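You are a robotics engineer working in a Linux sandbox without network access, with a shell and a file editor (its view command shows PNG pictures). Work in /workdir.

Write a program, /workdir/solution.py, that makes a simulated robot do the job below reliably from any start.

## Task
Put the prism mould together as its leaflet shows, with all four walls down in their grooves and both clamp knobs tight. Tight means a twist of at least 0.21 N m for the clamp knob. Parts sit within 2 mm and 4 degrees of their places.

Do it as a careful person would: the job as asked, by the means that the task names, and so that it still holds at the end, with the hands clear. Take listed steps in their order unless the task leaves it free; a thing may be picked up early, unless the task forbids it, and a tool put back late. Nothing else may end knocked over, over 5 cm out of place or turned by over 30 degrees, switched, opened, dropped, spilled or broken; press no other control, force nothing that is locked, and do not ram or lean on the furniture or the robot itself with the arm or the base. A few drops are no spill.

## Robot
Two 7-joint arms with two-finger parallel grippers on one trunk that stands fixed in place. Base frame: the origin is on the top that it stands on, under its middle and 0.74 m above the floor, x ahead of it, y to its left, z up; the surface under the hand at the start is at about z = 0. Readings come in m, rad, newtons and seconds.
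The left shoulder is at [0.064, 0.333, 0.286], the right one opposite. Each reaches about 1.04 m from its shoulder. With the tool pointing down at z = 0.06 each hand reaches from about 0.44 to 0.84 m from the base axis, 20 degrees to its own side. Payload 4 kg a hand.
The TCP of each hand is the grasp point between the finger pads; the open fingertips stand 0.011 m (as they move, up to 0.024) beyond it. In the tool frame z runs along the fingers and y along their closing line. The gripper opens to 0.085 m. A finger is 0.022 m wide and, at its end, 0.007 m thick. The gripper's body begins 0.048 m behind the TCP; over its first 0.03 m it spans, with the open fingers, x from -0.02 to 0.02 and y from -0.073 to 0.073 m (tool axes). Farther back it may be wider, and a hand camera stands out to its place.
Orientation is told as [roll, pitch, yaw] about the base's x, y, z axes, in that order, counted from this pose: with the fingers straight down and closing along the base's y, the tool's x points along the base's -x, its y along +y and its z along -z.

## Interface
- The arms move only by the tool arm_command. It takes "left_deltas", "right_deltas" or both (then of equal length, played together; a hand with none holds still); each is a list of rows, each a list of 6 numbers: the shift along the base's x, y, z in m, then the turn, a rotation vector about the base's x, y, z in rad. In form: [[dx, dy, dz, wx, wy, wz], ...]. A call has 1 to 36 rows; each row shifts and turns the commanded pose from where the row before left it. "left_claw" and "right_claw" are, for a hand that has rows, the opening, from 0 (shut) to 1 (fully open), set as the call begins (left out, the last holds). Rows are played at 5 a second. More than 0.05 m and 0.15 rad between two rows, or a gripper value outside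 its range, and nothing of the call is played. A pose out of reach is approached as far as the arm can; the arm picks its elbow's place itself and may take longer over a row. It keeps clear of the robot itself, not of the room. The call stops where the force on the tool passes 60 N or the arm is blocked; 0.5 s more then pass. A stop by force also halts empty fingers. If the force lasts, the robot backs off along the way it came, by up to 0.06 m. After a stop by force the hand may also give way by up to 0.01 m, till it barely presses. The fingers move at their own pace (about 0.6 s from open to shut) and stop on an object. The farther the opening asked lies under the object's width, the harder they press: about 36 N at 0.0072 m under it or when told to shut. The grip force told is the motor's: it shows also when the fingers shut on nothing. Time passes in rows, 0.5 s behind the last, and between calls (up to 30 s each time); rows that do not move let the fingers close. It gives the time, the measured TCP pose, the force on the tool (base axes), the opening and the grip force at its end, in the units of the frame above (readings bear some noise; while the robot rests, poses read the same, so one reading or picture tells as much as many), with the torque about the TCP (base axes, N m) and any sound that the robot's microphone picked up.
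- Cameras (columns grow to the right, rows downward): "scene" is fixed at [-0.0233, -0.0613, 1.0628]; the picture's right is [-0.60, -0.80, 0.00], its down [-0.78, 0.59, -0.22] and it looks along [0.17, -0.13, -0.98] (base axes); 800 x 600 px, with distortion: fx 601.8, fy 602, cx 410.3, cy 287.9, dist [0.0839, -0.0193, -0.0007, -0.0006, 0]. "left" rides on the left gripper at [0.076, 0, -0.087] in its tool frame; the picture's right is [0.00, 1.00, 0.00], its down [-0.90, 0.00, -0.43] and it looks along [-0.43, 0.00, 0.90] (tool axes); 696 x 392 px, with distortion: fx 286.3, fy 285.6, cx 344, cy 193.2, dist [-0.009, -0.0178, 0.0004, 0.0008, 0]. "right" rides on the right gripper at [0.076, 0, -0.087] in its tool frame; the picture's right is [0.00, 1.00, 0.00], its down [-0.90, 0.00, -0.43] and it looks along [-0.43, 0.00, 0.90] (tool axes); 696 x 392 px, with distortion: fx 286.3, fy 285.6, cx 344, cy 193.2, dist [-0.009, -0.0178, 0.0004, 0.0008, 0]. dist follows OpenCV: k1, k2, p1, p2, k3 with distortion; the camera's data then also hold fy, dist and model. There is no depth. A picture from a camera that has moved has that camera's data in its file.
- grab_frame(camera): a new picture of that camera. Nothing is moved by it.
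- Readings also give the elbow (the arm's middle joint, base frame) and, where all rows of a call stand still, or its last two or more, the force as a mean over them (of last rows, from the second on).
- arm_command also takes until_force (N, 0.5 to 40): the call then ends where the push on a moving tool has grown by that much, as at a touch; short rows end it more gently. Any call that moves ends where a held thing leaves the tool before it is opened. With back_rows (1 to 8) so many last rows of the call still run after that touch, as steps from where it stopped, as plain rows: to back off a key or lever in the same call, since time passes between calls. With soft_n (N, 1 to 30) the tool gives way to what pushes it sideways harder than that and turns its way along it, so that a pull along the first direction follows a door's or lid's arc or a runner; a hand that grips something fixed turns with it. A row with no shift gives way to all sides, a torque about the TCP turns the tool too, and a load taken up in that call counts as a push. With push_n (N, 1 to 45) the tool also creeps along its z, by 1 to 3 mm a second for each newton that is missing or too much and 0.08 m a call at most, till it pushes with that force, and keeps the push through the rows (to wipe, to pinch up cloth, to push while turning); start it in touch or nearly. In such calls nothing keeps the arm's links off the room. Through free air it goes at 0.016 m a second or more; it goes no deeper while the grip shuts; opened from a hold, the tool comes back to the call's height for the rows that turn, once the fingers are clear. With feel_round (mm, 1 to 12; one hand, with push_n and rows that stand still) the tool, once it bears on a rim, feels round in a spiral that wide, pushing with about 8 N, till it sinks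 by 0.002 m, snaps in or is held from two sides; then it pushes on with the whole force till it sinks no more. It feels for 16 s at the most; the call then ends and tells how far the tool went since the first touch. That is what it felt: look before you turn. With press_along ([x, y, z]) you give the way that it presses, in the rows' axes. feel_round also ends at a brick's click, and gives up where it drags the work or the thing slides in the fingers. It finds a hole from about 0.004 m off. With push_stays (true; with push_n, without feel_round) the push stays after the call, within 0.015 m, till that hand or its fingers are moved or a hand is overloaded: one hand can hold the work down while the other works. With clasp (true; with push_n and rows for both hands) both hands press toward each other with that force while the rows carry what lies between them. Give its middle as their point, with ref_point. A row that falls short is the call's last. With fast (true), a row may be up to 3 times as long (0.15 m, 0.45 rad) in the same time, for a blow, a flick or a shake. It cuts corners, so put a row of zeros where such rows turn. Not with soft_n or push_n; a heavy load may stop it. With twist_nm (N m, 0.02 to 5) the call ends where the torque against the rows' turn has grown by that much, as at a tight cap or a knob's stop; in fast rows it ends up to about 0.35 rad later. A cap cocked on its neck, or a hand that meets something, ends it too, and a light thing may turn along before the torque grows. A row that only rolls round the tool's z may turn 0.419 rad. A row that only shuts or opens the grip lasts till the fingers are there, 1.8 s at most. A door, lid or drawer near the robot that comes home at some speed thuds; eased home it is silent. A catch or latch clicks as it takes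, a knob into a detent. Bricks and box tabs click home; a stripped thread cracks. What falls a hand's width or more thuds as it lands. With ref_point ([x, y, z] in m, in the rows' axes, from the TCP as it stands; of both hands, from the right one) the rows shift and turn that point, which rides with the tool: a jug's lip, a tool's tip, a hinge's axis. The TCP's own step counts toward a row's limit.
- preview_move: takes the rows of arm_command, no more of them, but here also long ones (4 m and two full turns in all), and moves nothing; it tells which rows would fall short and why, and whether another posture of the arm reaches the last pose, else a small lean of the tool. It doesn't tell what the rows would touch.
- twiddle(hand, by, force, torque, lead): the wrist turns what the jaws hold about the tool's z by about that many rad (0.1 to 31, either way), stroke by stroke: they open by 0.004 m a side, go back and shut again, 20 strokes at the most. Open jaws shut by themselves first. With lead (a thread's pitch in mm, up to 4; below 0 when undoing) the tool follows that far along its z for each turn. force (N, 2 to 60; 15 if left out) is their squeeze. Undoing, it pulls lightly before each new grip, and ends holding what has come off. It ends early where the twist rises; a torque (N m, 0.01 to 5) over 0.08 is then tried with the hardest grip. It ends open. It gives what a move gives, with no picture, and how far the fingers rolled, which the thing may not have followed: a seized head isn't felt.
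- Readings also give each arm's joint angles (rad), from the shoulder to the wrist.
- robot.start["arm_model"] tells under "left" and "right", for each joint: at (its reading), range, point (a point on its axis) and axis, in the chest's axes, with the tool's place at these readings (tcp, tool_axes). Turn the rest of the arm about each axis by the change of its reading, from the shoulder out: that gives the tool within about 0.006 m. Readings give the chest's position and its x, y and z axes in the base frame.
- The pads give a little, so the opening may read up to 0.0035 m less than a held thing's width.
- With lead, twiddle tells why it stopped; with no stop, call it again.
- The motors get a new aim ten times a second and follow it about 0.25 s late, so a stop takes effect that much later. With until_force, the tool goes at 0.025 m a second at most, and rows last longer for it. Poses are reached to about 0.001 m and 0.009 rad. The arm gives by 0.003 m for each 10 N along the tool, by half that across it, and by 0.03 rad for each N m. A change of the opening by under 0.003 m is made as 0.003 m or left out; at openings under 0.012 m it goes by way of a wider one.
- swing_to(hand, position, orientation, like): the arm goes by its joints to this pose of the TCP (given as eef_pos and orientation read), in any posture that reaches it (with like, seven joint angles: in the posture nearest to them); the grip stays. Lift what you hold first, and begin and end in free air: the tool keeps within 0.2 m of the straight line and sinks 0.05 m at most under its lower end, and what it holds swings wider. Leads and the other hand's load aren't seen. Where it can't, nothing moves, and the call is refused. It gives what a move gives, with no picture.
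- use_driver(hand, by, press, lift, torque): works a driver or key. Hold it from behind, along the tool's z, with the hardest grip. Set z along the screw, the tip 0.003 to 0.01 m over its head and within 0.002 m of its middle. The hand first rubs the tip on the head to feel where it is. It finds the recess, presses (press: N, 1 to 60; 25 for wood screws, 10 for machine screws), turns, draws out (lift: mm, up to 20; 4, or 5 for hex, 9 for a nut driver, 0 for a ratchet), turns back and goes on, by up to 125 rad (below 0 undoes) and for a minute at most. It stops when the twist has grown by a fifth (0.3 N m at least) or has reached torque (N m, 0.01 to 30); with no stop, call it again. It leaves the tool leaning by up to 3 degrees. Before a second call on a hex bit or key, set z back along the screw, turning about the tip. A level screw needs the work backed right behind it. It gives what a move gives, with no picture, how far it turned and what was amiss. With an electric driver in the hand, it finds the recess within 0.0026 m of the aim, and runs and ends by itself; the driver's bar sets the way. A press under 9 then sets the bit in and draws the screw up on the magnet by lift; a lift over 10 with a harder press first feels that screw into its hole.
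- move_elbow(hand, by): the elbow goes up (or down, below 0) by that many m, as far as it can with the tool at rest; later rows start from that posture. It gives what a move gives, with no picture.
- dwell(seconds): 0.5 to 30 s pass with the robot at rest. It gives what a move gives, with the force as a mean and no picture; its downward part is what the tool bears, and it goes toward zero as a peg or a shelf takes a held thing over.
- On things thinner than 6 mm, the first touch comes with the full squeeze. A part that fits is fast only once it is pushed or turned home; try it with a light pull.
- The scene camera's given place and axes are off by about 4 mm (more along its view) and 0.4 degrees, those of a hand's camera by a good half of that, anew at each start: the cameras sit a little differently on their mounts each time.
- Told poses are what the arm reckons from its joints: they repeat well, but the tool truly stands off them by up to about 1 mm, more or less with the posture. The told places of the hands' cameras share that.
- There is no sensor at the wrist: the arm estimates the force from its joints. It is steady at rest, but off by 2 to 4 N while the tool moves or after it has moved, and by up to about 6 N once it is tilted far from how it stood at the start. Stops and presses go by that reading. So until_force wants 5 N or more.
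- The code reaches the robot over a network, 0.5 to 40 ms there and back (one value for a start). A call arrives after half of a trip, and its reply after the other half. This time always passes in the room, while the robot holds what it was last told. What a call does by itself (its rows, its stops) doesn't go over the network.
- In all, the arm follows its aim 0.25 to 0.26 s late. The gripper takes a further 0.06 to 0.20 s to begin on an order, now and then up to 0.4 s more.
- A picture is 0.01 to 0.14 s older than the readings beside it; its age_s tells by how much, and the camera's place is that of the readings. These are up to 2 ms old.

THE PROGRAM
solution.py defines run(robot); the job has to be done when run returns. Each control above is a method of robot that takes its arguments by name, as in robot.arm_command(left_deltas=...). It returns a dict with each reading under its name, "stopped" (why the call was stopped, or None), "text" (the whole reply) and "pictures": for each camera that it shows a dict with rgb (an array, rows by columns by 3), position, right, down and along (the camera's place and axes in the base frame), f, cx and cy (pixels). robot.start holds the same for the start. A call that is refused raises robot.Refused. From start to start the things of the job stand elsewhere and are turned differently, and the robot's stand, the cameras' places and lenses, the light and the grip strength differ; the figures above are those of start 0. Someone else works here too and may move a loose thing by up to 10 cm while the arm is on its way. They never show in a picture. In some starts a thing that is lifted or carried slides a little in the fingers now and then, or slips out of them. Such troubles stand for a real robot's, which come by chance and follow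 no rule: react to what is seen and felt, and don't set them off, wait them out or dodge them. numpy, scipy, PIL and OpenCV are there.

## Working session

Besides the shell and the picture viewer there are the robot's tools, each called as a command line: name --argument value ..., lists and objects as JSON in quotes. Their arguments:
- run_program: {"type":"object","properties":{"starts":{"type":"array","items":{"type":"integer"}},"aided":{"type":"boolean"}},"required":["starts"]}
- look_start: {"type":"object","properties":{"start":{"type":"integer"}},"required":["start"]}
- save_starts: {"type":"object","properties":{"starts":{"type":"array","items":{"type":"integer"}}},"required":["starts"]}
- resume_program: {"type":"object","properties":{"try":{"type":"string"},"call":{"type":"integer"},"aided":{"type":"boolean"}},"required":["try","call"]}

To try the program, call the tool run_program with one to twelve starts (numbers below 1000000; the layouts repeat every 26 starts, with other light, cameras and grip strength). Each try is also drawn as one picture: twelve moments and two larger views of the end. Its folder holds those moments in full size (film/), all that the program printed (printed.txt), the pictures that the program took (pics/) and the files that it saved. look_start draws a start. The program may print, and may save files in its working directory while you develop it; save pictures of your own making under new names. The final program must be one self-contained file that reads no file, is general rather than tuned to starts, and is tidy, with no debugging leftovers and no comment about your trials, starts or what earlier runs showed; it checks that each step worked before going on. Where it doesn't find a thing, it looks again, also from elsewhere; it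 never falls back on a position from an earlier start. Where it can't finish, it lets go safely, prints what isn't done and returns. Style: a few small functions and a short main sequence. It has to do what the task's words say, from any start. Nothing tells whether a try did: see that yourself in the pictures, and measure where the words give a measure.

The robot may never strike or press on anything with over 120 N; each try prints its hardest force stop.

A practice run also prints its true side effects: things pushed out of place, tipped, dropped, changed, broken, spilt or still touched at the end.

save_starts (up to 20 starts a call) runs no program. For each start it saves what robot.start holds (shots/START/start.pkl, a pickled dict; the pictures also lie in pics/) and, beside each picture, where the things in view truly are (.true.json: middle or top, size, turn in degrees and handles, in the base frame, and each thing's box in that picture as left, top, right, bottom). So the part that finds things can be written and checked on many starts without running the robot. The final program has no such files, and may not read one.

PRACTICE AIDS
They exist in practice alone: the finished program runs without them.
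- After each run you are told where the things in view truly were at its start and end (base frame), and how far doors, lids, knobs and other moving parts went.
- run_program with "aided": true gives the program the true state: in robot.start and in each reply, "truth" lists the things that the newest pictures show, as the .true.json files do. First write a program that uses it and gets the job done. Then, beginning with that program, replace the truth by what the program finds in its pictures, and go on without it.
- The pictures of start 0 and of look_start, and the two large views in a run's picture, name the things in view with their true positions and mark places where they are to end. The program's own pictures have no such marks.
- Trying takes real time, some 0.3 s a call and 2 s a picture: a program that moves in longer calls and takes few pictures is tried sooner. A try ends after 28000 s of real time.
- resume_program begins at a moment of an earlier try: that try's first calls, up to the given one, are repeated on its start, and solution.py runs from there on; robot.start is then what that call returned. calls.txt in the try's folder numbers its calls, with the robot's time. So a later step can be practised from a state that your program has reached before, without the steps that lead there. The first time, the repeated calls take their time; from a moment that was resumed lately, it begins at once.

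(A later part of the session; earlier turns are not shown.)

```bash
cd /workdir && cat src/h_plan.py src/i_work.py
```

```text
# ---------------------------------------------------------------- choosing arm, grasp and destination

PLAIN = 7


def awkwardness(arm, postures):
    """A cost for postures that are near a joint's end, twisted, turned backward, or far from the present one."""
    backward = np.maximum([np.abs(postures[:, 0]) - 1.4, -0.3 - postures[:, 1], -postures[:, 5]], 0)
    return (0.08 / (arm.chain.margin(postures) + 0.01) + postures ** 2 @ [0, 0, 0.5, 0, 0.15, 0, 0] + [3, 8, 3] @ backward
            + 0.15 * np.abs(postures - arm.posture).max(1))


def arm_holds(arm, thing, frame, grasps, wanted, solids):
    """For each wanted grasp: the cost of holding the thing so at this place, and the arm's posture."""
    costs, chosen = np.full(len(grasps.tools), np.inf), np.zeros((len(grasps.tools), 7))
    tools = ((frame @ thing.shape.turns)[:, None] @ grasps.tools[wanted]).reshape(-1, 4, 4)
    downward = tools[:, 2, 2] < -0.3
    postures, index = arm.chain.solve(tools[downward], np.linspace(-1.2, 1.2, 5))
    if len(index):
        numbers, tools = np.resize(np.flatnonzero(wanted), len(tools))[downward][index], tools[downward][index]
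        room = arm.clearance(postures, grasps.hands[numbers], solids, False)
        raised, liftable = arm.chain.follow(postures, pose((thing.shape.depth + 0.01) * Z) @ tools)
        cost = 8 * (1 + tools[:, 2, 2]) + 0.012 / np.maximum(room, 1e-6) + awkwardness(arm, postures)
        cost += RANDOM.uniform(0, 1.5 * thing.attempts, len(grasps.tools))[numbers] + RANDOM.uniform(0, thing.attempts)
        cost[(room < 0.0012) | ~liftable | (arm.chain.margin(raised) < 0.01)] = np.inf
        order = np.argsort(-cost)
        costs[numbers[order]], chosen[numbers[order]] = cost[order], postures[order]
    return costs, chosen


def holds(cell, thing, frame, grasps, wanted):
    """The same for both arms, each with the other one parked."""
    wanted = np.broadcast_to(wanted, (2, len(grasps.tools)))
    both = [arm_holds(arm, thing, frame, grasps, own, arm.obstacles(thing)) for arm, own in zip(cell.arms, wanted)]
    return [np.array(column) for column in zip(*both)]


def stations(cell, thing, seat):
    """Poses on the bare table in which the thing can be set down to be grasped anew, the handiest first."""
    places = GROUND[cv2.erode(np.uint8(cell.bare > 0.6 * cell.seen + 0.05), np.ones((5, 5))) > 0]
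    room = gaps(places[:, None], 0, cell.solids(thing)) - thing.shape.body[1, 0]
    unhandy = np.min([np.abs(norm(places - arm.foot) - 0.55) for arm in cell.arms], 0) + 2 * np.maximum(0.15 - places[:, 0], 0)
    cost = norm(places - thing.middle) + norm(places - seat[:3, 3]) + 2 * unhandy + 4 * np.maximum(0.1 - room, 0)
    cost[room < 0.04] = np.inf
    for count in range(10):
        place = places[cost.argmin()]
        cost[norm(places - place) < 0.09] += 1
        yield pose(place, RANDOM.uniform(0, 2 * np.pi) * Z) @ thing.shape.rests[int(count % 3 == 2 and thing.shape.rounded)]


def best_transfer(cell, thing, seat, grasps, taking):
    """The cheapest way to bring a thing to its seat or nearer to that, given the costs of taking it.

    Gives the cost, the arm and grasp by their numbers, where to put the thing (None: in the other hand), and the posture there.
    """
    own, takable = thing.shape.grasps, np.isfinite(taking)
    putting, postures = holds(cell, thing, seat, grasps, takable & (grasps.uses == "fit"))
    options = [(taking + putting, seat, postures), (np.where(grasps.uses == "pass", taking + 30, np.inf), None, postures)]
    takable &= grasps.uses != "pass"
    if options[0][0].min() > 20 and takable.any():
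        fitting = holds(cell, thing, seat, own, (own.uses == "fit") & (own.costs < PLAIN))[0] + own.costs
        for station in stations(cell, thing, seat):
            putting, postures = holds(cell, thing, station, grasps, takable)
            onward = holds(cell, thing, station, own, np.isfinite(fitting))[0] + fitting
            options.append((taking + putting + 8 + min(onward.min(), 60), station, postures))
            if sum(option[0].min() < 60 for option in options) > 3:
                break
    costs, place, postures = min(options, key=lambda option: option[0].min())
    choice = np.unravel_index(costs.argmin(), costs.shape)
    return costs[choice], choice, place, postures[choice]


def meeting(giver):
    """Where the other hand can take over the load: the giver's posture, the taker's, and the number of its grasp."""
    taker, load, grasps = giver.other, giver.load, giver.load.thing.shape.grasps
    frames = np.array([pose(RANDOM.uniform([0.25, -0.25, 0.15], [0.6, 0.25, 0.3]), RANDOM.uniform(0, 2 * np.pi) * Z)
                       @ rolled(RANDOM.uniform(-60, 60)) for _ in range(300)])
    postures, index = giver.chain.solve(frames @ load.grasp, np.array([-0.6, 0, 0.6]))
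    backed, can_back = giver.chain.follow(postures, frames[index] @ load.grasp @ pose(-0.07 * Z))
    room = np.minimum(*(giver.clearance(ends, load.balls, giver.obstacles()) for ends in (postures, backed)))
    costs = awkwardness(giver, postures) + 15 * frames[index, 2, 3]
    costs[~can_back | (giver.chain.margin(backed) < 0.05) | (room < 0.015)] = np.inf
    options, wanted = [], (grasps.uses != "pass") & (grasps.tools == grasps.squared).all((1, 2))
    for best in np.argsort(costs)[:40]:
        solids = giver.cell.solids() + giver.solids(postures[best], False)
        taking, reaching = arm_holds(taker, load.thing, frames[index[best]], grasps, wanted, solids)
        number = np.argmin(taking + grasps.costs)
        options.append((costs[best] + taking[number] + grasps.costs[number], postures[best], reaching[number], number))
    return cheapest(options, "the hands cannot meet")


def cheapest(options, trouble):
    cost, *choice = min(options, key=lambda option: option[0], default=[np.inf])
    if cost == np.inf:
        raise Setback(trouble)
    return choice


def best_pick(cell, part, seat):
    """The loose part of this kind that is easiest to fit: with the arm, the grasp's number and the posture."""
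    options = []
    for wanted, thing in itertools.product((part.grasps.costs < PLAIN, part.grasps.costs >= PLAIN), cell.loose(part)):
        if any(option[2] is thing and option[0] < 20 - 5 * thing.attempts for option in options):
            continue
        taking, postures = holds(cell, thing, thing.pose, part.grasps, wanted)
        cost, (side, number), *_ = best_transfer(cell, thing, seat, part.grasps, taking + part.grasps.costs)
        options.append((cost + 5 * thing.attempts - 80 * cell.on_base(thing), cell.arms[side], thing, number, postures[side, number]))
    return cheapest(options, f"no {part.name} can be reached")


# ---------------------------------------------------------------- taking and putting

IN_HAND = np.array([0.012, 0.0006, 0.012, 0.004, 0.3, 0.006])
FIRM = np.array([4e-4, 4e-4, 2e-4, 0.002, 0.002, 0.005])
PROBES = np.array([(0, 0, 0), (0, 0, 0), (1, 0, 0), (-1, 0, 0), (0, 1, 0), (0, -1, 0)]) * 0.0011
PITCH_MM, THREAD, TIGHT = 1.25, 38.0, 0.35


class Load:
    """A part in a hand. `grasp` is the tool's pose in the part's frame."""

    def __init__(self, thing, grasp, width, use):
        self.thing, self.grasp, self.width, self.use = thing, grasp, width, use
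        self.sunk, self.misses = False, 0

    @property
    def balls(self):
        outer = apply(inverse(self.grasp), self.thing.shape.outer)
        return np.vstack([hand_balls(self.width), np.c_[outer, np.full(len(outer), 0.003)]])


def aim_anew(arm, thing, number, limit):
    """The tool's target, moved along with the thing as a new picture shows it."""
    before, grasps = thing.pose, thing.shape.grasps
    if not thing.fitted:
        arm.cell.confirm(thing, arm)
    thing.pose = thing.shape.nearest(thing.pose, before)
    target = thing.pose @ grasps.tools[number]
    posture, reached = arm.chain.follow(arm.posture, target, 12)
    if (norm(difference(before @ grasps.tools[number], target) * np.repeat([1, 0.03], 3)) > limit
            or not reached or arm.clearance(posture, grasps.hands[number], arm.obstacles(thing), False) < -0.001):
        raise Setback(f"the {thing.shape.name} lies otherwise than was thought")
    return target


def approach(arm, thing, number, posture):
    """Bring the open fingers round a thing, looking at it from above and again once they are there."""
    grasps = thing.shape.grasps
    thing.pose = thing.shape.nearest(thing.pose, arm.chain.forward(posture)[2][0] @ inverse(grasps.tools[number]))
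    shifts, hover = arm.way_out(posture, grasps.hands[number], arm.obstacles())
    arm.other.park()
    arm.withdraw()
    arm.grip(grasps.widths[number] + JAW_PLAY)
    arm.travel(hover)
    arm.enter(aim_anew(arm, thing, number, 0.015), shifts)
    arm.move(aim_anew(arm, thing, number, 0.006))


def grasp(arm, thing, number):
    """Shut the fingers on a thing that lies between them."""
    grasps = thing.shape.grasps
    load = Load(thing, grasps.squared[number] @ inverse(thing.pose @ grasps.tools[number]) @ arm.tool, grasps.widths[number], grasps.uses[number])
    arm.grip(load.width - 0.01)
    arm.cell.views = []
    if abs(arm.read("width") - load.width) > 0.003:
        arm.grip(load.width + JAW_PLAY)
        raise Setback(f"the fingers did not shut on the {thing.shape.name}")
    arm.load = load


def take(arm, thing, number, posture):
    """Grasp a thing and lift it."""
    approach(arm, thing, number, posture)
    grasp(arm, thing, number)
    arm.cell.things.remove(thing)
    arm.load.sunk = arm.cell.on_base(thing)
    arm.withdraw()


def hand_over(giver):
    """Pass the load to the other hand, which takes it the right way up."""
    taker, thing, grasps = giver.other, giver.load.thing, giver.load.thing.shape.grasps
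    giving, taking, number = meeting(giver)
    giver.travel(giving)
    shifts, hover = taker.way_out(taking, grasps.hands[number], giver.cell.solids() + giver.solids(giving))
    taker.grip(grasps.widths[number] + JAW_PLAY)
    taker.travel(hover)
    inspect(giver)
    thing.pose = thing.shape.nearest(thing.pose, taker.chain.forward(taking)[2][0] @ inverse(grasps.tools[number]))
    taker.enter(thing.pose @ grasps.tools[number], shifts)
    grasp(taker, thing, number)
    giver.grip(giver.load.width + JAW_PLAY)
    giver.load = None
    giver.move(giver.aim @ pose(-0.07 * Z))


def inspect(arm):
    """Take a picture and find from it how the load sits in the fingers."""
    view, load = arm.cell.snap(arm), arm.load
    if abs(arm.read("width") - load.width) > 0.004:
        raise Setback(f"the {load.thing.shape.name} slipped out")
    close, part, upright = copy.copy(view), load.thing.shape, pose(turn=DOWN)
    close.told = upright @ arm.camera
    thought = upright @ inverse(load.grasp)
    seen, slid = fit(part, thought, [close], FIRM, reaches=(3, 2, 2)), refine(part, thought, [close], IN_HAND)
    if Thing(part, seen).distance(slid) > 0.0015:
        seen = best_of(part, [seen, part.nearest(slid, seen)], [close], (), lead=0.05)
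    load.grasp = inverse(seen) @ upright
    load.thing.pose = view.told @ inverse(arm.camera) @ inverse(load.grasp)
    return view


def put(arm, seat):
    """Bring the load to its seat if that can be done as it is held, else to a place to grasp it anew."""
    cell, load = arm.cell, arm.load
    arm.other.park()
    inspect(arm)
    held = Grasps([(load.grasp, load.grasp, load.width, 0, load.use)], 0.002)
    taking = np.array([[0 if one is arm else np.inf] for one in cell.arms])
    cost, _, place, posture = best_transfer(cell, load.thing, seat, held, taking)
    if cost == np.inf:
        raise Setback(f"there is no place for the {load.thing.shape.name}")
    if place is None:
        return hand_over(arm)
    part, tool = load.thing.shape, arm.chain.forward(posture)[2][0]
    aimed = part.nearest(place, tool @ inverse(load.grasp))
    rise = part.depth + 0.008 if place is seat else 0.012
    shifts, hover = arm.way_out(posture, load.balls, arm.obstacles(), rise)
    arm.travel(hover)
    inspect(arm)
    arm.enter(moved(aimed @ load.grasp, rise * Z), np.subtract(shifts, rise * Z))
    if place is seat:
        let_go(arm, insert(arm, aimed), True)
    else:
        set_down(arm)


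def insert(arm, seat):
    """Lower the load into its seat as the camera sees that; after a miss, aim a little beside."""
    cell, load, part = arm.cell, arm.load, arm.load.thing.shape
    on_base = inverse(cell.of(BASE)[0].pose) @ seat
    cell.locate_base([cell.views[-1], inspect(arm)])
    seat = cell.of(BASE)[0].pose @ on_base
    home = seat @ pose(PROBES[load.misses]) @ load.grasp
    above = moved(home, (part.depth + 0.005) * Z)
    if norm(difference(arm.aim, above) * np.repeat([1, 0.1], 3)) > 0.01:
        raise Setback(f"the {part.name} has shifted")
    arm.move(above)
    load.sunk = True
    arm.move(moved(home, -0.008 * Z), 0.002, touch=part.push)
    if arm.tool[2, 3] - home[2, 3] > part.proud and part is not WALL:
        arm.feel_round()
        arm.move(moved(arm.aim, (home[2, 3] - 0.008 - arm.aim[2, 3]) * Z), 0.002, touch=part.push)
    if arm.tool[2, 3] - home[2, 3] > part.proud + 0.002 * (part is KNOB):
        load.misses += 1
        load.use = "fit" if load.misses < len(PROBES) else "move"
        raise Setback(f"the {part.name} did not go in")
    return seat


def let_go(arm, place, fitted=False):
    """Open the fingers, leaving the load at this place."""
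    thing = arm.load.thing
    arm.grip(arm.load.width + JAW_PLAY)
    thing.pose, thing.fitted = place, fitted
    arm.load, arm.cell.views = None, []
    arm.cell.things.append(thing)


def set_down(arm):
    """Lower the load until it bears on something, and let it go."""
    load = arm.load
    height = apply(arm.aim @ inverse(load.grasp), load.thing.shape.outer)[:, 2].min()
    arm.move(moved(arm.aim, -(height + 0.006) * Z), 0.0015, touch=6)
    let_go(arm, arm.tool @ inverse(load.grasp))


def tighten(arm, knob):
    """Screw a knob down its stud until it is tight, and make sure by a second try that it turns no more."""
    cell, grasps = arm.cell, KNOB.grasps
    if norm((arm.tool - knob.pose @ grasps.tools[0])[:3, 3]) > 0.02:
        costs, postures = holds(cell, knob, knob.pose, grasps, grasps.uses == "fit")
        side, number = cheapest([(cost, *choice) for choice, cost in np.ndenumerate(costs + grasps.costs)], "the knob is out of reach")
        arm = cell.arms[side]
        approach(arm, knob, number, postures[side, number])
    for _ in range(8):
        arm.move(moved(arm.aim, (knob.pose - arm.aim @ pose(PADS))[:3, 3] * [1, 1, 0]))
        stopped = arm.twiddle(31, lead=PITCH_MM, torque=TIGHT)
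        turn = cell.reply["fingers rolled"]
        knob.turned += turn
        if "torque asked for" in stopped and turn < 0.5:
            if knob.turned > 0.6 * THREAD:
                return arm.grip(grasps.widths[0] + JAW_PLAY)
            arm.twiddle(-knob.turned - 2, lead=-PITCH_MM)
        elif "hold nothing" not in stopped and knob.turned < 2 * THREAD:
            continue
        knob.fitted, knob.turned = False, 0.0
        break
    knob.attempts += 1
    arm.grip(grasps.widths[0] + JAW_PLAY)
    raise Setback("the clamp knob did not screw down")


def check_seated(arm, thing):
    """Look whether a part sits in its place."""
    seat = thing.pose
    arm.withdraw()
    arm.cell.confirm(thing, arm)
    thing.fitted = thing.distance(seat) < 0.007
    if not thing.fitted:
        raise Setback(f"the {thing.shape.name} does not sit in its place")
    thing.pose = seat


def recover(cell):
    """After a setback: forget a load that is gone and lift the hands."""
    for arm in cell.arms:
        if arm.load and arm.read("width") < arm.load.width - 0.004:
            arm.load, cell.last_seen, cell.views = None, arm.tool[:3, 3] * [1, 1, 0], []
            arm.grip(OPEN / 2)
        with contextlib.suppress(Setback):
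            try:
                arm.withdraw()
            except Setback:
                if arm.load:
                    set_down(arm)
                arm.withdraw()


def occupant(cell, part, seat):
    return next((thing for thing in cell.of(part) if thing.fitted and thing.distance(seat) < 0.02), None)


def bring(cell, part, seat):
    """Carry a part of this kind to its seat or one stage toward it, unless one is there. Gives the arm at work."""
    if occupant(cell, part, seat):
        return min(cell.arms, key=lambda arm: norm((arm.tool - seat)[:3, 3]))
    arm = next((arm for arm in cell.arms if arm.load), None)
    if arm is None:
        if cell.lacking(part):
            cell.search(part)
        arm, thing, *hold = best_pick(cell, part, seat)
        thing.attempts += 1
        take(arm, thing, *hold)
    else:
        arm.load.thing.attempts += 1
    put(arm, seat)
    return arm


def install(cell, part, on_base):
    """Fit one part of this kind at its place on the base. Tells whether that worked."""
    for _ in range(14):
        seat = cell.of(BASE)[0].pose @ on_base
        try:
            arm = bring(cell, part, seat)
            thing = occupant(cell, part, seat)
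            if thing:
                (tighten if part is KNOB else check_seated)(arm, thing)
                return True
        except Setback as setback:
            print(f"Trying again: {setback}.")
            recover(cell)
    return False


# ---------------------------------------------------------------- the job

STEPS = [("the left end plate", PLATE, pose((-0.105, 0, 0.01), np.pi / 2 * Z)),
         ("the right end plate", PLATE, pose((0.105, 0, 0.01), -np.pi / 2 * Z)),
         *((f"wall {count + 1}", WALL, pose((0, 0.075 - 0.05 * count, 0.01))) for count in range(4)),
         ("the left knob", KNOB, pose((-0.105, 0, 0.016))),
         ("the right knob", KNOB, pose((0.105, 0, 0.016)))]


def run(robot):
    cell, todo = Cell(robot), list(STEPS)
    try:
        cell.survey()
        while todo and install(cell, *todo[0][1:]):
            todo.pop(0)
    except Setback as setback:
        print(f"Stopping: {setback}.")
    for arm in cell.arms * 2:
        with contextlib.suppress(Setback):
            if arm.load:
                set_down(arm)
            arm.park()
    print("Not done: " + ", ".join(step[0] for step in todo) + "." if todo else "The mould is assembled and both knobs are tight.")
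```

```bash
cd /workdir && cat dev/hook.py && cat dev/build.sh dev/sb dev/lg && ls . dev
```

```text
# ======== dev hook
import pickle as _pk, time as _tm, traceback as _tb, builtins as _bi
np.set_printoptions(precision=2,suppress=True,linewidth=200)
class _S: log=None; t=0; truth=None; n=0; cell=None; sets=0
def L(*a): _bi.print('%3d %5.0f'%(_S.n,_S.t),*a,file=_S.log,flush=True)
def print(*a):
    L('!!',*a); _S.sets+=1
    if not a[0].startswith('Trying'): _bi.print(*a,'t=%d setbacks=%d'%(_S.t,_S.sets-1))
class _Rec:
    def __init__(s,robot):
        s.r,s.start,s.Refused=robot,robot.start,robot.Refused; s.f=open('rec.pkl' if type(robot).__name__!='Fake' else '/dev/null','wb'); _pk.dump(dict(robot.start,pictures={c:dict(p,rgb=None) for c,p in robot.start['pictures'].items()}),s.f)
    def __getattr__(s,name):
        def call(**k):
            try: r=getattr(s.r,name)(**k)
            except s.Refused as e: _pk.dump((name,k,str(e)),s.f); raise
            _S.n+=1; _S.t=r.get('time',_S.t)
            if name=='grab_frame': _S.truth=r.get('truth')
            _pk.dump((name,k,dict(r,pictures={c:dict(p,rgb=None) for c,p in r['pictures'].items()} if name=='grab_frame' else {})),s.f); s.f.flush()
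            if name=='twiddle': L('  twiddle',r.get('fingers rolled'),r['stopped'],np.array(r[k['hand']+'_eef_pos'])*1000,r[k['hand']+'_orientation'])
            elif r.get('stopped') and 'as much as' not in r['stopped'] or 'reach' in r['text'] or 'heard' in r['text']: L('  ',name,[l[:200] for l in r['text'].split('\n') if not l.startswith(('left_','right_','chest','time'))])
            return r
        return call
_N={'end plate':'grooved end plate','wall':'mould wall','clamp knob':'clamp knob','base':'prism mould base','leaflet':'prism mould leaflet','peg block':'knob peg block','mortar prism':'mortar prism'}
def _err(th,T=None):
    T=th.pose if T is None else T; m=apply(T,th.shape.middle[None])[0]; c=[t for t in _S.truth or [] if t['name']==_N[th.shape.name]]
    own='%s at %s yaw %.1f tilt %.1f'%(th.shape.name,(m*1000).round(1),np.degrees(np.arctan2(T[1,0],T[0,0])),np.degrees(np.arccos(min(1,abs(T[2,2])))))
    if not c: return own
    t=min(c,key=lambda t:norm(m-t['centre'])); return own+' | err %s yaw %s tilt %s'%(((m-t['centre'])*1000).round(1),t.get('yaw'),t.get('tilt'))
def _wrap(owner,name,after=None,before=None):
    f=owner[name] if isinstance(owner,dict) else getattr(owner,name)
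    def g(*a,**k):
        b=before(*a,**k) if before else None
        r=f(*a,**k)
        if after: after(r,b,*a,**k)
        return r
    owner.__setitem__(name,g) if isinstance(owner,dict) else setattr(owner,name,g)
_G=globals()
_wrap(Cell,'__init__',lambda r,b,c,*a:setattr(_S,'cell',c))
_wrap(Cell,'detect',lambda r,b,c,*a:[L(' detect',[s.name for s in a[0]][:2],len(c.views),'cpu %.1f'%(_tm.process_time()-b[1]))]+[L('  found %s %.2f'%(t.shape.name,t.score),t.middle*1000,t.pose[2,:3]) for t in c.things if t not in b[0]],lambda c,*a:(list(c.things),_tm.process_time()))
_wrap(Cell,'calibrate',lambda r,b,c,a:L('calibrated',a.name,a.lens.mount_error*1000,_err(c.of(BASE)[0])))
_wrap(Cell,'confirm',lambda r,b,c,t,a:L('  confirm %.2f'%t.score,_err(t)))
_wrap(Cell,'locate_base',lambda r,b,c,v,l=():l or L('  base %.2f'%merit(BASE,c.of(BASE)[0].pose[None],v,c.screens(c.of(BASE)[0]))[0],_err(c.of(BASE)[0])))
_wrap(Arm,'feel_round',lambda r,b,a:L('  feel',difference(b,a.tool)*1000),lambda a:a.tool)
_wrap(_G,'take',lambda r,b,a,*x:L('  width',a.read('width'),a.read('grip_force')),lambda a,t,n,q:L('take',a.name,t.shape.name,t.middle*1000,'grasp',n,'tilt %.0f'%np.degrees(np.arccos(min(1,-a.chain.forward(q)[2][0,2,2]))),q))
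_wrap(_G,'inspect',lambda r,b,a:L('  inspect',difference(inverse(b),inverse(a.load.grasp))*1000,a.read('width'),_err(a.load.thing)),lambda a:a.load.grasp)
_wrap(_G,'insert',lambda r,b,a,s:L('  inserted',difference(r@a.load.grasp,a.tool)*1000,a.read('contact_force')))
_wrap(_G,'let_go',None,lambda a,p,*x:L('  let go',p[:3,3]*1000,difference(p@a.load.grasp,a.tool)*1000))
_wrap(Arm,'move',lambda r,b,a,t,*x,**k:r and L('  touch',difference(t,a.tool)*1000,a.read('contact_force')))
def _dump():
    c=_S.cell
    if c is None or not hasattr(c,'floor'): return
    T=lambda t:(t.shape.name,{k:v for k,v in t.__dict__.items() if k!='shape'})
    if not hasattr(_S,'sf'): _S.sf=open(getattr(_S,'dir','.')+'/state.pkl','wb')
    _pk.dump(dict(n=_S.n,things=[T(t) for t in c.things],views=[getattr(v,'n',0) for v in c.views],last_seen=c.last_seen,maps=np.float16([c.seen,c.bare,c.floor]) if getattr(_S,'snapped',1) else None,
      arms=[dict(aim=a.aim,opening=a.opening,mount=a.lens.mount_error,tc=a.lens.table_colours,load=a.load and (T(a.load.thing),{k:v for k,v in a.load.__dict__.items() if k!='thing'})) for a in c.arms]),_S.sf); _S.sf.flush(); _S.snapped=0
_wrap(Cell,'snap',lambda r,*a,**k:(setattr(r,'n',_S.n),setattr(_S,'snapped',1)))
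_ga=_Rec.__getattr__
_Rec.__getattr__=lambda s,n:(_dump(),_ga(s,n))[1]
_run=run
def run(robot):
    _S.log=_S.log or open('log.txt','w')
    try: _run(_Rec(robot))
    except Exception: L(_tb.format_exc()); _bi.print(_tb.format_exc()[-300:])
    L('cpu',_tm.process_time())
cd /workdir; cat src/*.py > solution.py; [ "$1" = final ] || cat dev/hook.py >> solution.py; python3 -c "import solution" && wc -l solution.py
#!/bin/bash
for d in /workdir/runs/$1_start${2:-*}; do echo "== ${d##*/}"; grep -E '!!|Error' $d/log.txt | sed 's/  */ /g;s/!! //;s/Trying again: //;s/; the commanded.*//;s/the //g' | awk '{n=$1;$1="";$2="";if($0==p){c++}else{if(p)printf "%s%s%s |",pn,substr(p,2,90),(c>1?" x" c:"");p=$0;pn=n;c=1}}END{print pn substr(p,2,50)}'; done
#!/bin/bash
awk -v a=$2 -v b=$3 '$1>=a && $1<=b' /workdir/runs/$1/log.txt | grep -v "${4:-found}" | sed 's/  */ /g;s/\[ /[/g' | cut -c1-200
.:
dev
pics
runs
shots
solution.py
src
start0

dev:
at.py
build.sh
cal4.pkl
cl.py
data.py
det0.pkl
det1.pkl
e1.py
e2.py
e3.py
e4.py
e5.py
e6.py
e7.py
e8.py
e9.py
ed.py
hack.py
hook.py
jv.py
lg
lib0.py
m1.png
m2.png
m3.png
m4.png
meas.py
meas_in.py
mkhack.sh
mkstate.py
mont.py
o0.txt
o1.txt
pics.py
raw.py
replay.py
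routes0.pkl
routes1.pkl
sb
show.py
state.txt
sv.py
t1.py
t10.py
t11.py
t12.py
t13.py
t14.py
t15.py
t16.py
t17.py
t18.py
t19.py
t2.py
t20.py
t21.py
t22.py
t23.py
t24.py
t25.py
t26.py
t27.py
t28.py
t29.py
t3.py
t30.py
t31.py
t4.py
t5.py
t6.py
t7.py
t8.py
t9.py
truth.pkl
vw.py
vz.py
```

```bash
cd /workdir && for f in ed.py at.py cl.py sv.py t16.py t31.py; do echo "== $f"; cat $f 2>/dev/null || cat dev/$f; done
```

```text
== ed.py
def ed(f,*pairs):
    f='/workdir/'+(f if '/' in f else 'src/%s.py'%f); s=open(f).read()
    for a,b in zip(pairs[::2],pairs[1::2]):
        if isinstance(a,tuple):
            i=s.index(a[0]); j=s.index(a[1],i+1) if a[1] else len(s); s=s[:i]+b+s[j:]
        else:
            assert a in s,(f,a); s=s.replace(a,b)
    open(f,'w').write(s)
== at.py
"at(run,n): the Cell (current src) as it was after call n and its computing (pre=True: before the computing)"
from data import *
import __main__ as M, functools, re
from raw import files
from mont import mont
load(*[f.split('/')[-1][:-3] for f in sorted(glob.glob('/workdir/src/*.py'))])
np.set_printoptions(precision=2,suppress=True,linewidth=170)
def _all(f):
    f=open(f,'rb'); o=[]
    while True:
        try: o.append(pickle.load(f))
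        except Exception: return o
@functools.lru_cache(8)
def data(run):
    d=glob.glob('/workdir/runs/'+run)[0]; R=_all(d+'/rec.pkl'); st=R[0]
    for c,p in st['pictures'].items(): p['rgb']=cv2.imread(f'{d}/pics/000_{c}.png')[...,::-1].copy()
    calls=[('start',{},st)]; ref={}
    for x in R[1:]:
        if isinstance(x[2],str): ref.setdefault(len(calls)-1,[]).append(x)
        else: calls.append(x)
    S={}; m=None
    for s in _all(d+'/state.pkl'):
        m=s['maps']=m if s['maps'] is None else s['maps']; S.setdefault(s['n'],s)
    return calls,ref,S,files(run)
class C0: pass
def _thing(t):
    th=M.Thing(next(s for s in M.SHAPES if s.name==t[0]),None); th.__dict__.update(t[1]); return th
def at(run,n,pre=False,views=1):
    calls,ref,S,F=data(run); s=S[n-1 if pre else n]; r=C0(); r.start=calls[0][2]
    sn=M.Cell.snap; M.Cell.snap=lambda *a:None; c=M.Cell(r); M.Cell.snap=sn
    c.things=[_thing(t) for t in s['things']]; c.last_seen=s['last_seen']
    for a,x in zip(c.arms,s['arms']):
        a.aim,a.opening,a.lens.mount_error,a.lens.table_colours=x['aim'],x['opening'],x['mount'],list(x['tc'])
        if x['load']: a.load=M.Load.__new__(M.Load); a.load.__dict__.update(x['load'][1],thing=_thing(x['load'][0]))
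    last=lambda k:next(x[2] for x in calls[k::-1] if x[0]!='grab_frame')
    ns=[k for k in s['views']+([n] if pre and n in F else []) if k] or [max(k for k in F if k<=n)]
    for k in ns[-views:] if views else []:
        c.reply=last(k); h=calls[k][1]['camera']; p=dict(calls[k][2]['pictures'][h],rgb=cv2.imread(F[k])[...,::-1].copy()); c.arm=c.arms[M.HANDS.index(h)]
        c.snap(c.arm,dict(pictures={h:p})).n=k; c.truth=calls[k][2].get('truth')
    c.reply=last(n); c.seen,c.bare,c.floor=np.float64(s['maps'])
    return c
def err(c,th,T=None):
    m=M.apply(th.pose if T is None else T,th.shape.middle[None])[0]; k={'end plate':'plate','wall':'wall','clamp knob':'clamp'}[th.shape.name]
    return min([(m-t['centre'])*1000 for t in c.truth if k in t['name']]+[np.full(3,999)],key=M.norm)
def draw(c,v=None,k=1,items=None,gain=140):
    v=v or c.views[-1]; im=np.clip((np.maximum(v.light[...,::-1],0)**(1/2.2))*gain,0,255).astype(np.uint8); im[~v.free]=im[~v.free]*.85+[35,0,0]
    im=cv2.resize(im,None,fx=k,fy=k,interpolation=cv2.INTER_CUBIC)
    for sh,T,col in items or [(t.shape,t.pose,(0,0,255)) for t in c.things]+[(a.load.thing.shape,a.load.thing.pose,(0,255,0)) for a in c.arms if a.load]:
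        L=M.inverse(v.pose)@T; P,_,ok=sh.outline(M.inverse(L)[:3,3]); u=((v.lens.pixels(M.apply(L,P[ok]))+.5)*k).astype(int); u=u[(u>=0).all(1)&(u<im.shape[1::-1]).all(1)]
        im[u[:,1],u[:,0]]=col
    cv2.putText(im,str(v.n),(5,20),0,.6,(0,255,255),2); return im
if __name__=='__main__':
    ims=[]; k=1
    for a in sys.argv[1:]:
        if ':' not in a: k=float(a); continue
        run,ns=a.split(':'); ims+=[draw(at(run,int(n)),k=k) for n in ns.split(',')]
    cv2.imwrite('/workdir/dev/m1.png',mont(ims,max(1,int(2.05/k))))
== cl.py
"cl.py RUN from to: calls"
from at import *
run=sys.argv[1]; calls,ref,S,F=data(run)
for k in range(int(sys.argv[2]),min(int(sys.argv[3])+1,len(calls))):
    n,a,r=calls[k]
    if n=='dwell': continue
    if n=='grab_frame': print(k,'pic',a['camera']); continue
    h=a.get('hand') or ('left' if 'left_deltas' in a else 'right'); s=''
    if n=='swing_to': s='like %s got %s'%(np.array(a['like']),np.array(r[h+'_joint angles']))
    if n=='arm_command': d=np.array(a[h+'_deltas']); s='%dx %s %s'%(len(d),(d.sum(0)*1000).round().astype(int),{q:(round(v,2) if isinstance(v,float) else v) for q,v in a.items() if 'deltas' not in q})
    print(' '.join(map(str,(k,'t%.0f'%r['time'],h[0],n[:5],s,'->',(np.array(r[h+'_eef_pos'])*1000).round(1),'w%.1f'%(r[h+'_width']*1000),'F',np.array(r[h+'_contact_force']).round(),(r['stopped'] or '')[-200:].replace('the force on the tool changed by as much as was asked','TOUCH').split(';')[0][:70]))).replace('  ',' ').replace('  ',' ').replace('[ ','['))
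    for x in ref.get(k,[]): print('   refused',x[2][:80])
== sv.py
"sv.py RUN n: all views at call n, half size"
from at import *
c=at(sys.argv[1],int(sys.argv[2]),views=16)
ims=[cv2.resize(cv2.erode(draw(c,v),np.ones((2,2))),None,fx=.55,fy=.55,interpolation=cv2.INTER_AREA) for v in c.views]
m=np.dstack([np.clip(c.seen*100,0,255),np.clip(c.bare*200,0,255),c.table*120]).astype(np.uint8)[::-1,::-1]
cv2.imwrite('m1.png',mont(ims+[cv2.resize(m,ims[0].shape[1::-1],interpolation=0)],4))
== t16.py
from vw import *
args=sys.argv[1:]; sys.argv=sys.argv[:1]; exec(open('t10.py').read()); load('h_plan'); CASES=[]
R={**pickle.load(open('det0.pkl','rb')),**pickle.load(open('det1.pkl','rb'))}
SEATS=[(PLATE,pose((-.105,0,.01),np.pi/2*Z)),(PLATE,pose((.105,0,.01),-np.pi/2*Z))]+[(WALL,pose((0,y,.01))) for y in(.075,.025,-.025,-.075)]+[(KNOB,pose((x,0,.016))) for x in(-.105,.105)]
for s in (STARTS[int(args[0])::2] if len(args)==1 else map(int,args[1:])):
    t0=time.time(); c=cellof(survey(s)); c.things=[Thing(SH[k],T) for k,T in R[s][0] if k in('knob','leaflet','block')]+[Thing(SH[k],T) for k,T in TRUTH[s%26] if k not in('knob','leaflet','block')]
    c.floor[cv2.dilate(c.table,np.ones((11,11)))>0]=LOW_FLOOR; out=[]
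    for a in c.arms: c.reply[a.name+'_joint angles']=a.rest
    for part,S in SEATS:
        S=c.of(BASE)[0].pose@S
        for it in range(4):
            try: arm,th,n,q=best_pick(c,part,S)
            except Setback as e: out.append('FAIL '+KN[part]+str([t.middle.round(2).tolist() for t in c.loose(part)])); break
            g=part.grasps; sh,hov=arm.way_out(q,g.hands[n],arm.obstacles()); T=arm.chain.forward(q)[2][0]
            ok=route(arm.chain,arm.rest,hov,lambda p:arm.clearance(p,g.hands[n],arm.obstacles())) is not None
            CASES.append((s,arm.name,arm.rest,hov,g.hands[n],arm.obstacles(),c.floor))
            c.things.remove(th); G=Grasps([(g.squared[n],g.squared[n],g.widths[n],0,g.uses[n])]); tk=np.where([[a is arm] for a in c.arms],0,np.inf)
            cost,ch,place,q2=best_transfer(c,th,S,G,tk); T2=arm.chain.forward(q2)[2][0]
            balls=np.vstack([hand_balls(g.widths[n]),np.c_[apply(inverse(g.squared[n]),part.outer),[.003]*len(part.outer)]])
            sh2,h2=arm.way_out(q,balls,arm.obstacles()); sh3,h3=arm.way_out(q2,balls,arm.obstacles(),part.depth+.006)
            w=route(arm.chain,h2,h3,lambda p:arm.clearance(p,balls,arm.obstacles()))
            CASES.append((s,arm.name,h2,h3,balls,arm.obstacles(),c.floor))
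            out.append('%s%s%d>%s%d%s%s%s%s'%(KN[part][0],arm.name[0].upper(),np.degrees(np.arccos(min(1,-T[2,2])))+.5,'s' if place is not S else '',np.degrees(np.arccos(min(1,-T2[2,2])))+.5,'' if g.costs[n]<.5 else '(c%.0f)'%g.costs[n],'' if ok else ' NOWAY1',' NOWAY2' if w is None else '','' if len(sh2)==1 else '~%d'%len(sh2)))
            if len(args)>1 and ('NOWAY' in out[-1] or g.costs[n]>5): print(out[-1],th.middle.round(2),q.round(2),q2.round(2),np.round(sh,2).tolist(),np.round(sh2,2).tolist(),arm.clearance(q,g.hands[n],arm.obstacles(),False))
            th.pose=place; c.things.append(th)
            if place is S: th.fitted=True; break
    print(s,s%26,round(time.time()-t0),' '.join(out),flush=True)
if len(args)==1: pickle.dump(CASES,open(f'routes{args[0]}.pkl','wb'))
== t31.py
"calibration replays"
from at import *
import os
for d in sorted(glob.glob('/workdir/runs/'+sys.argv[1])):
    run=os.path.basename(d); out=[]
    for l in open(d+'/log.txt'):
        if 'calibrated' in l:
            n=int(l.split()[0]); c=at(run,n,views=3); a=c.arm; b=c.of(BASE)[0]; sc=lambda T:likeness(BASE,T[None],c.views,c.screens(b),1.5,None)[0][0]
            s0,m0=sc(b.pose),a.lens.mount_error.copy(); P0=at(run,n-1,views=0).of(BASE)[0].pose; r=[]
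            for k in range(4):
                T=P0@pose(RANDOM.normal(0,.003*(k>0),3)*[1,1,0]); a.lens.mount_error=RANDOM.normal(0,1,6)*np.repeat([.002,.004],3)*(k>0)
                for reaches in eval(sys.argv[2]): T=fit(BASE,T,c.views,STANDING,c.screens(b),reaches,[a.lens])
                r.append('%.2f/%.1f'%(sc(T),1000*norm((a.lens.mount_error-m0)[:3])))
            out.append('%s %.2f> '%(a.name[0],s0)+' '.join(r))
    print(run[9:],'  '.join(out))
```

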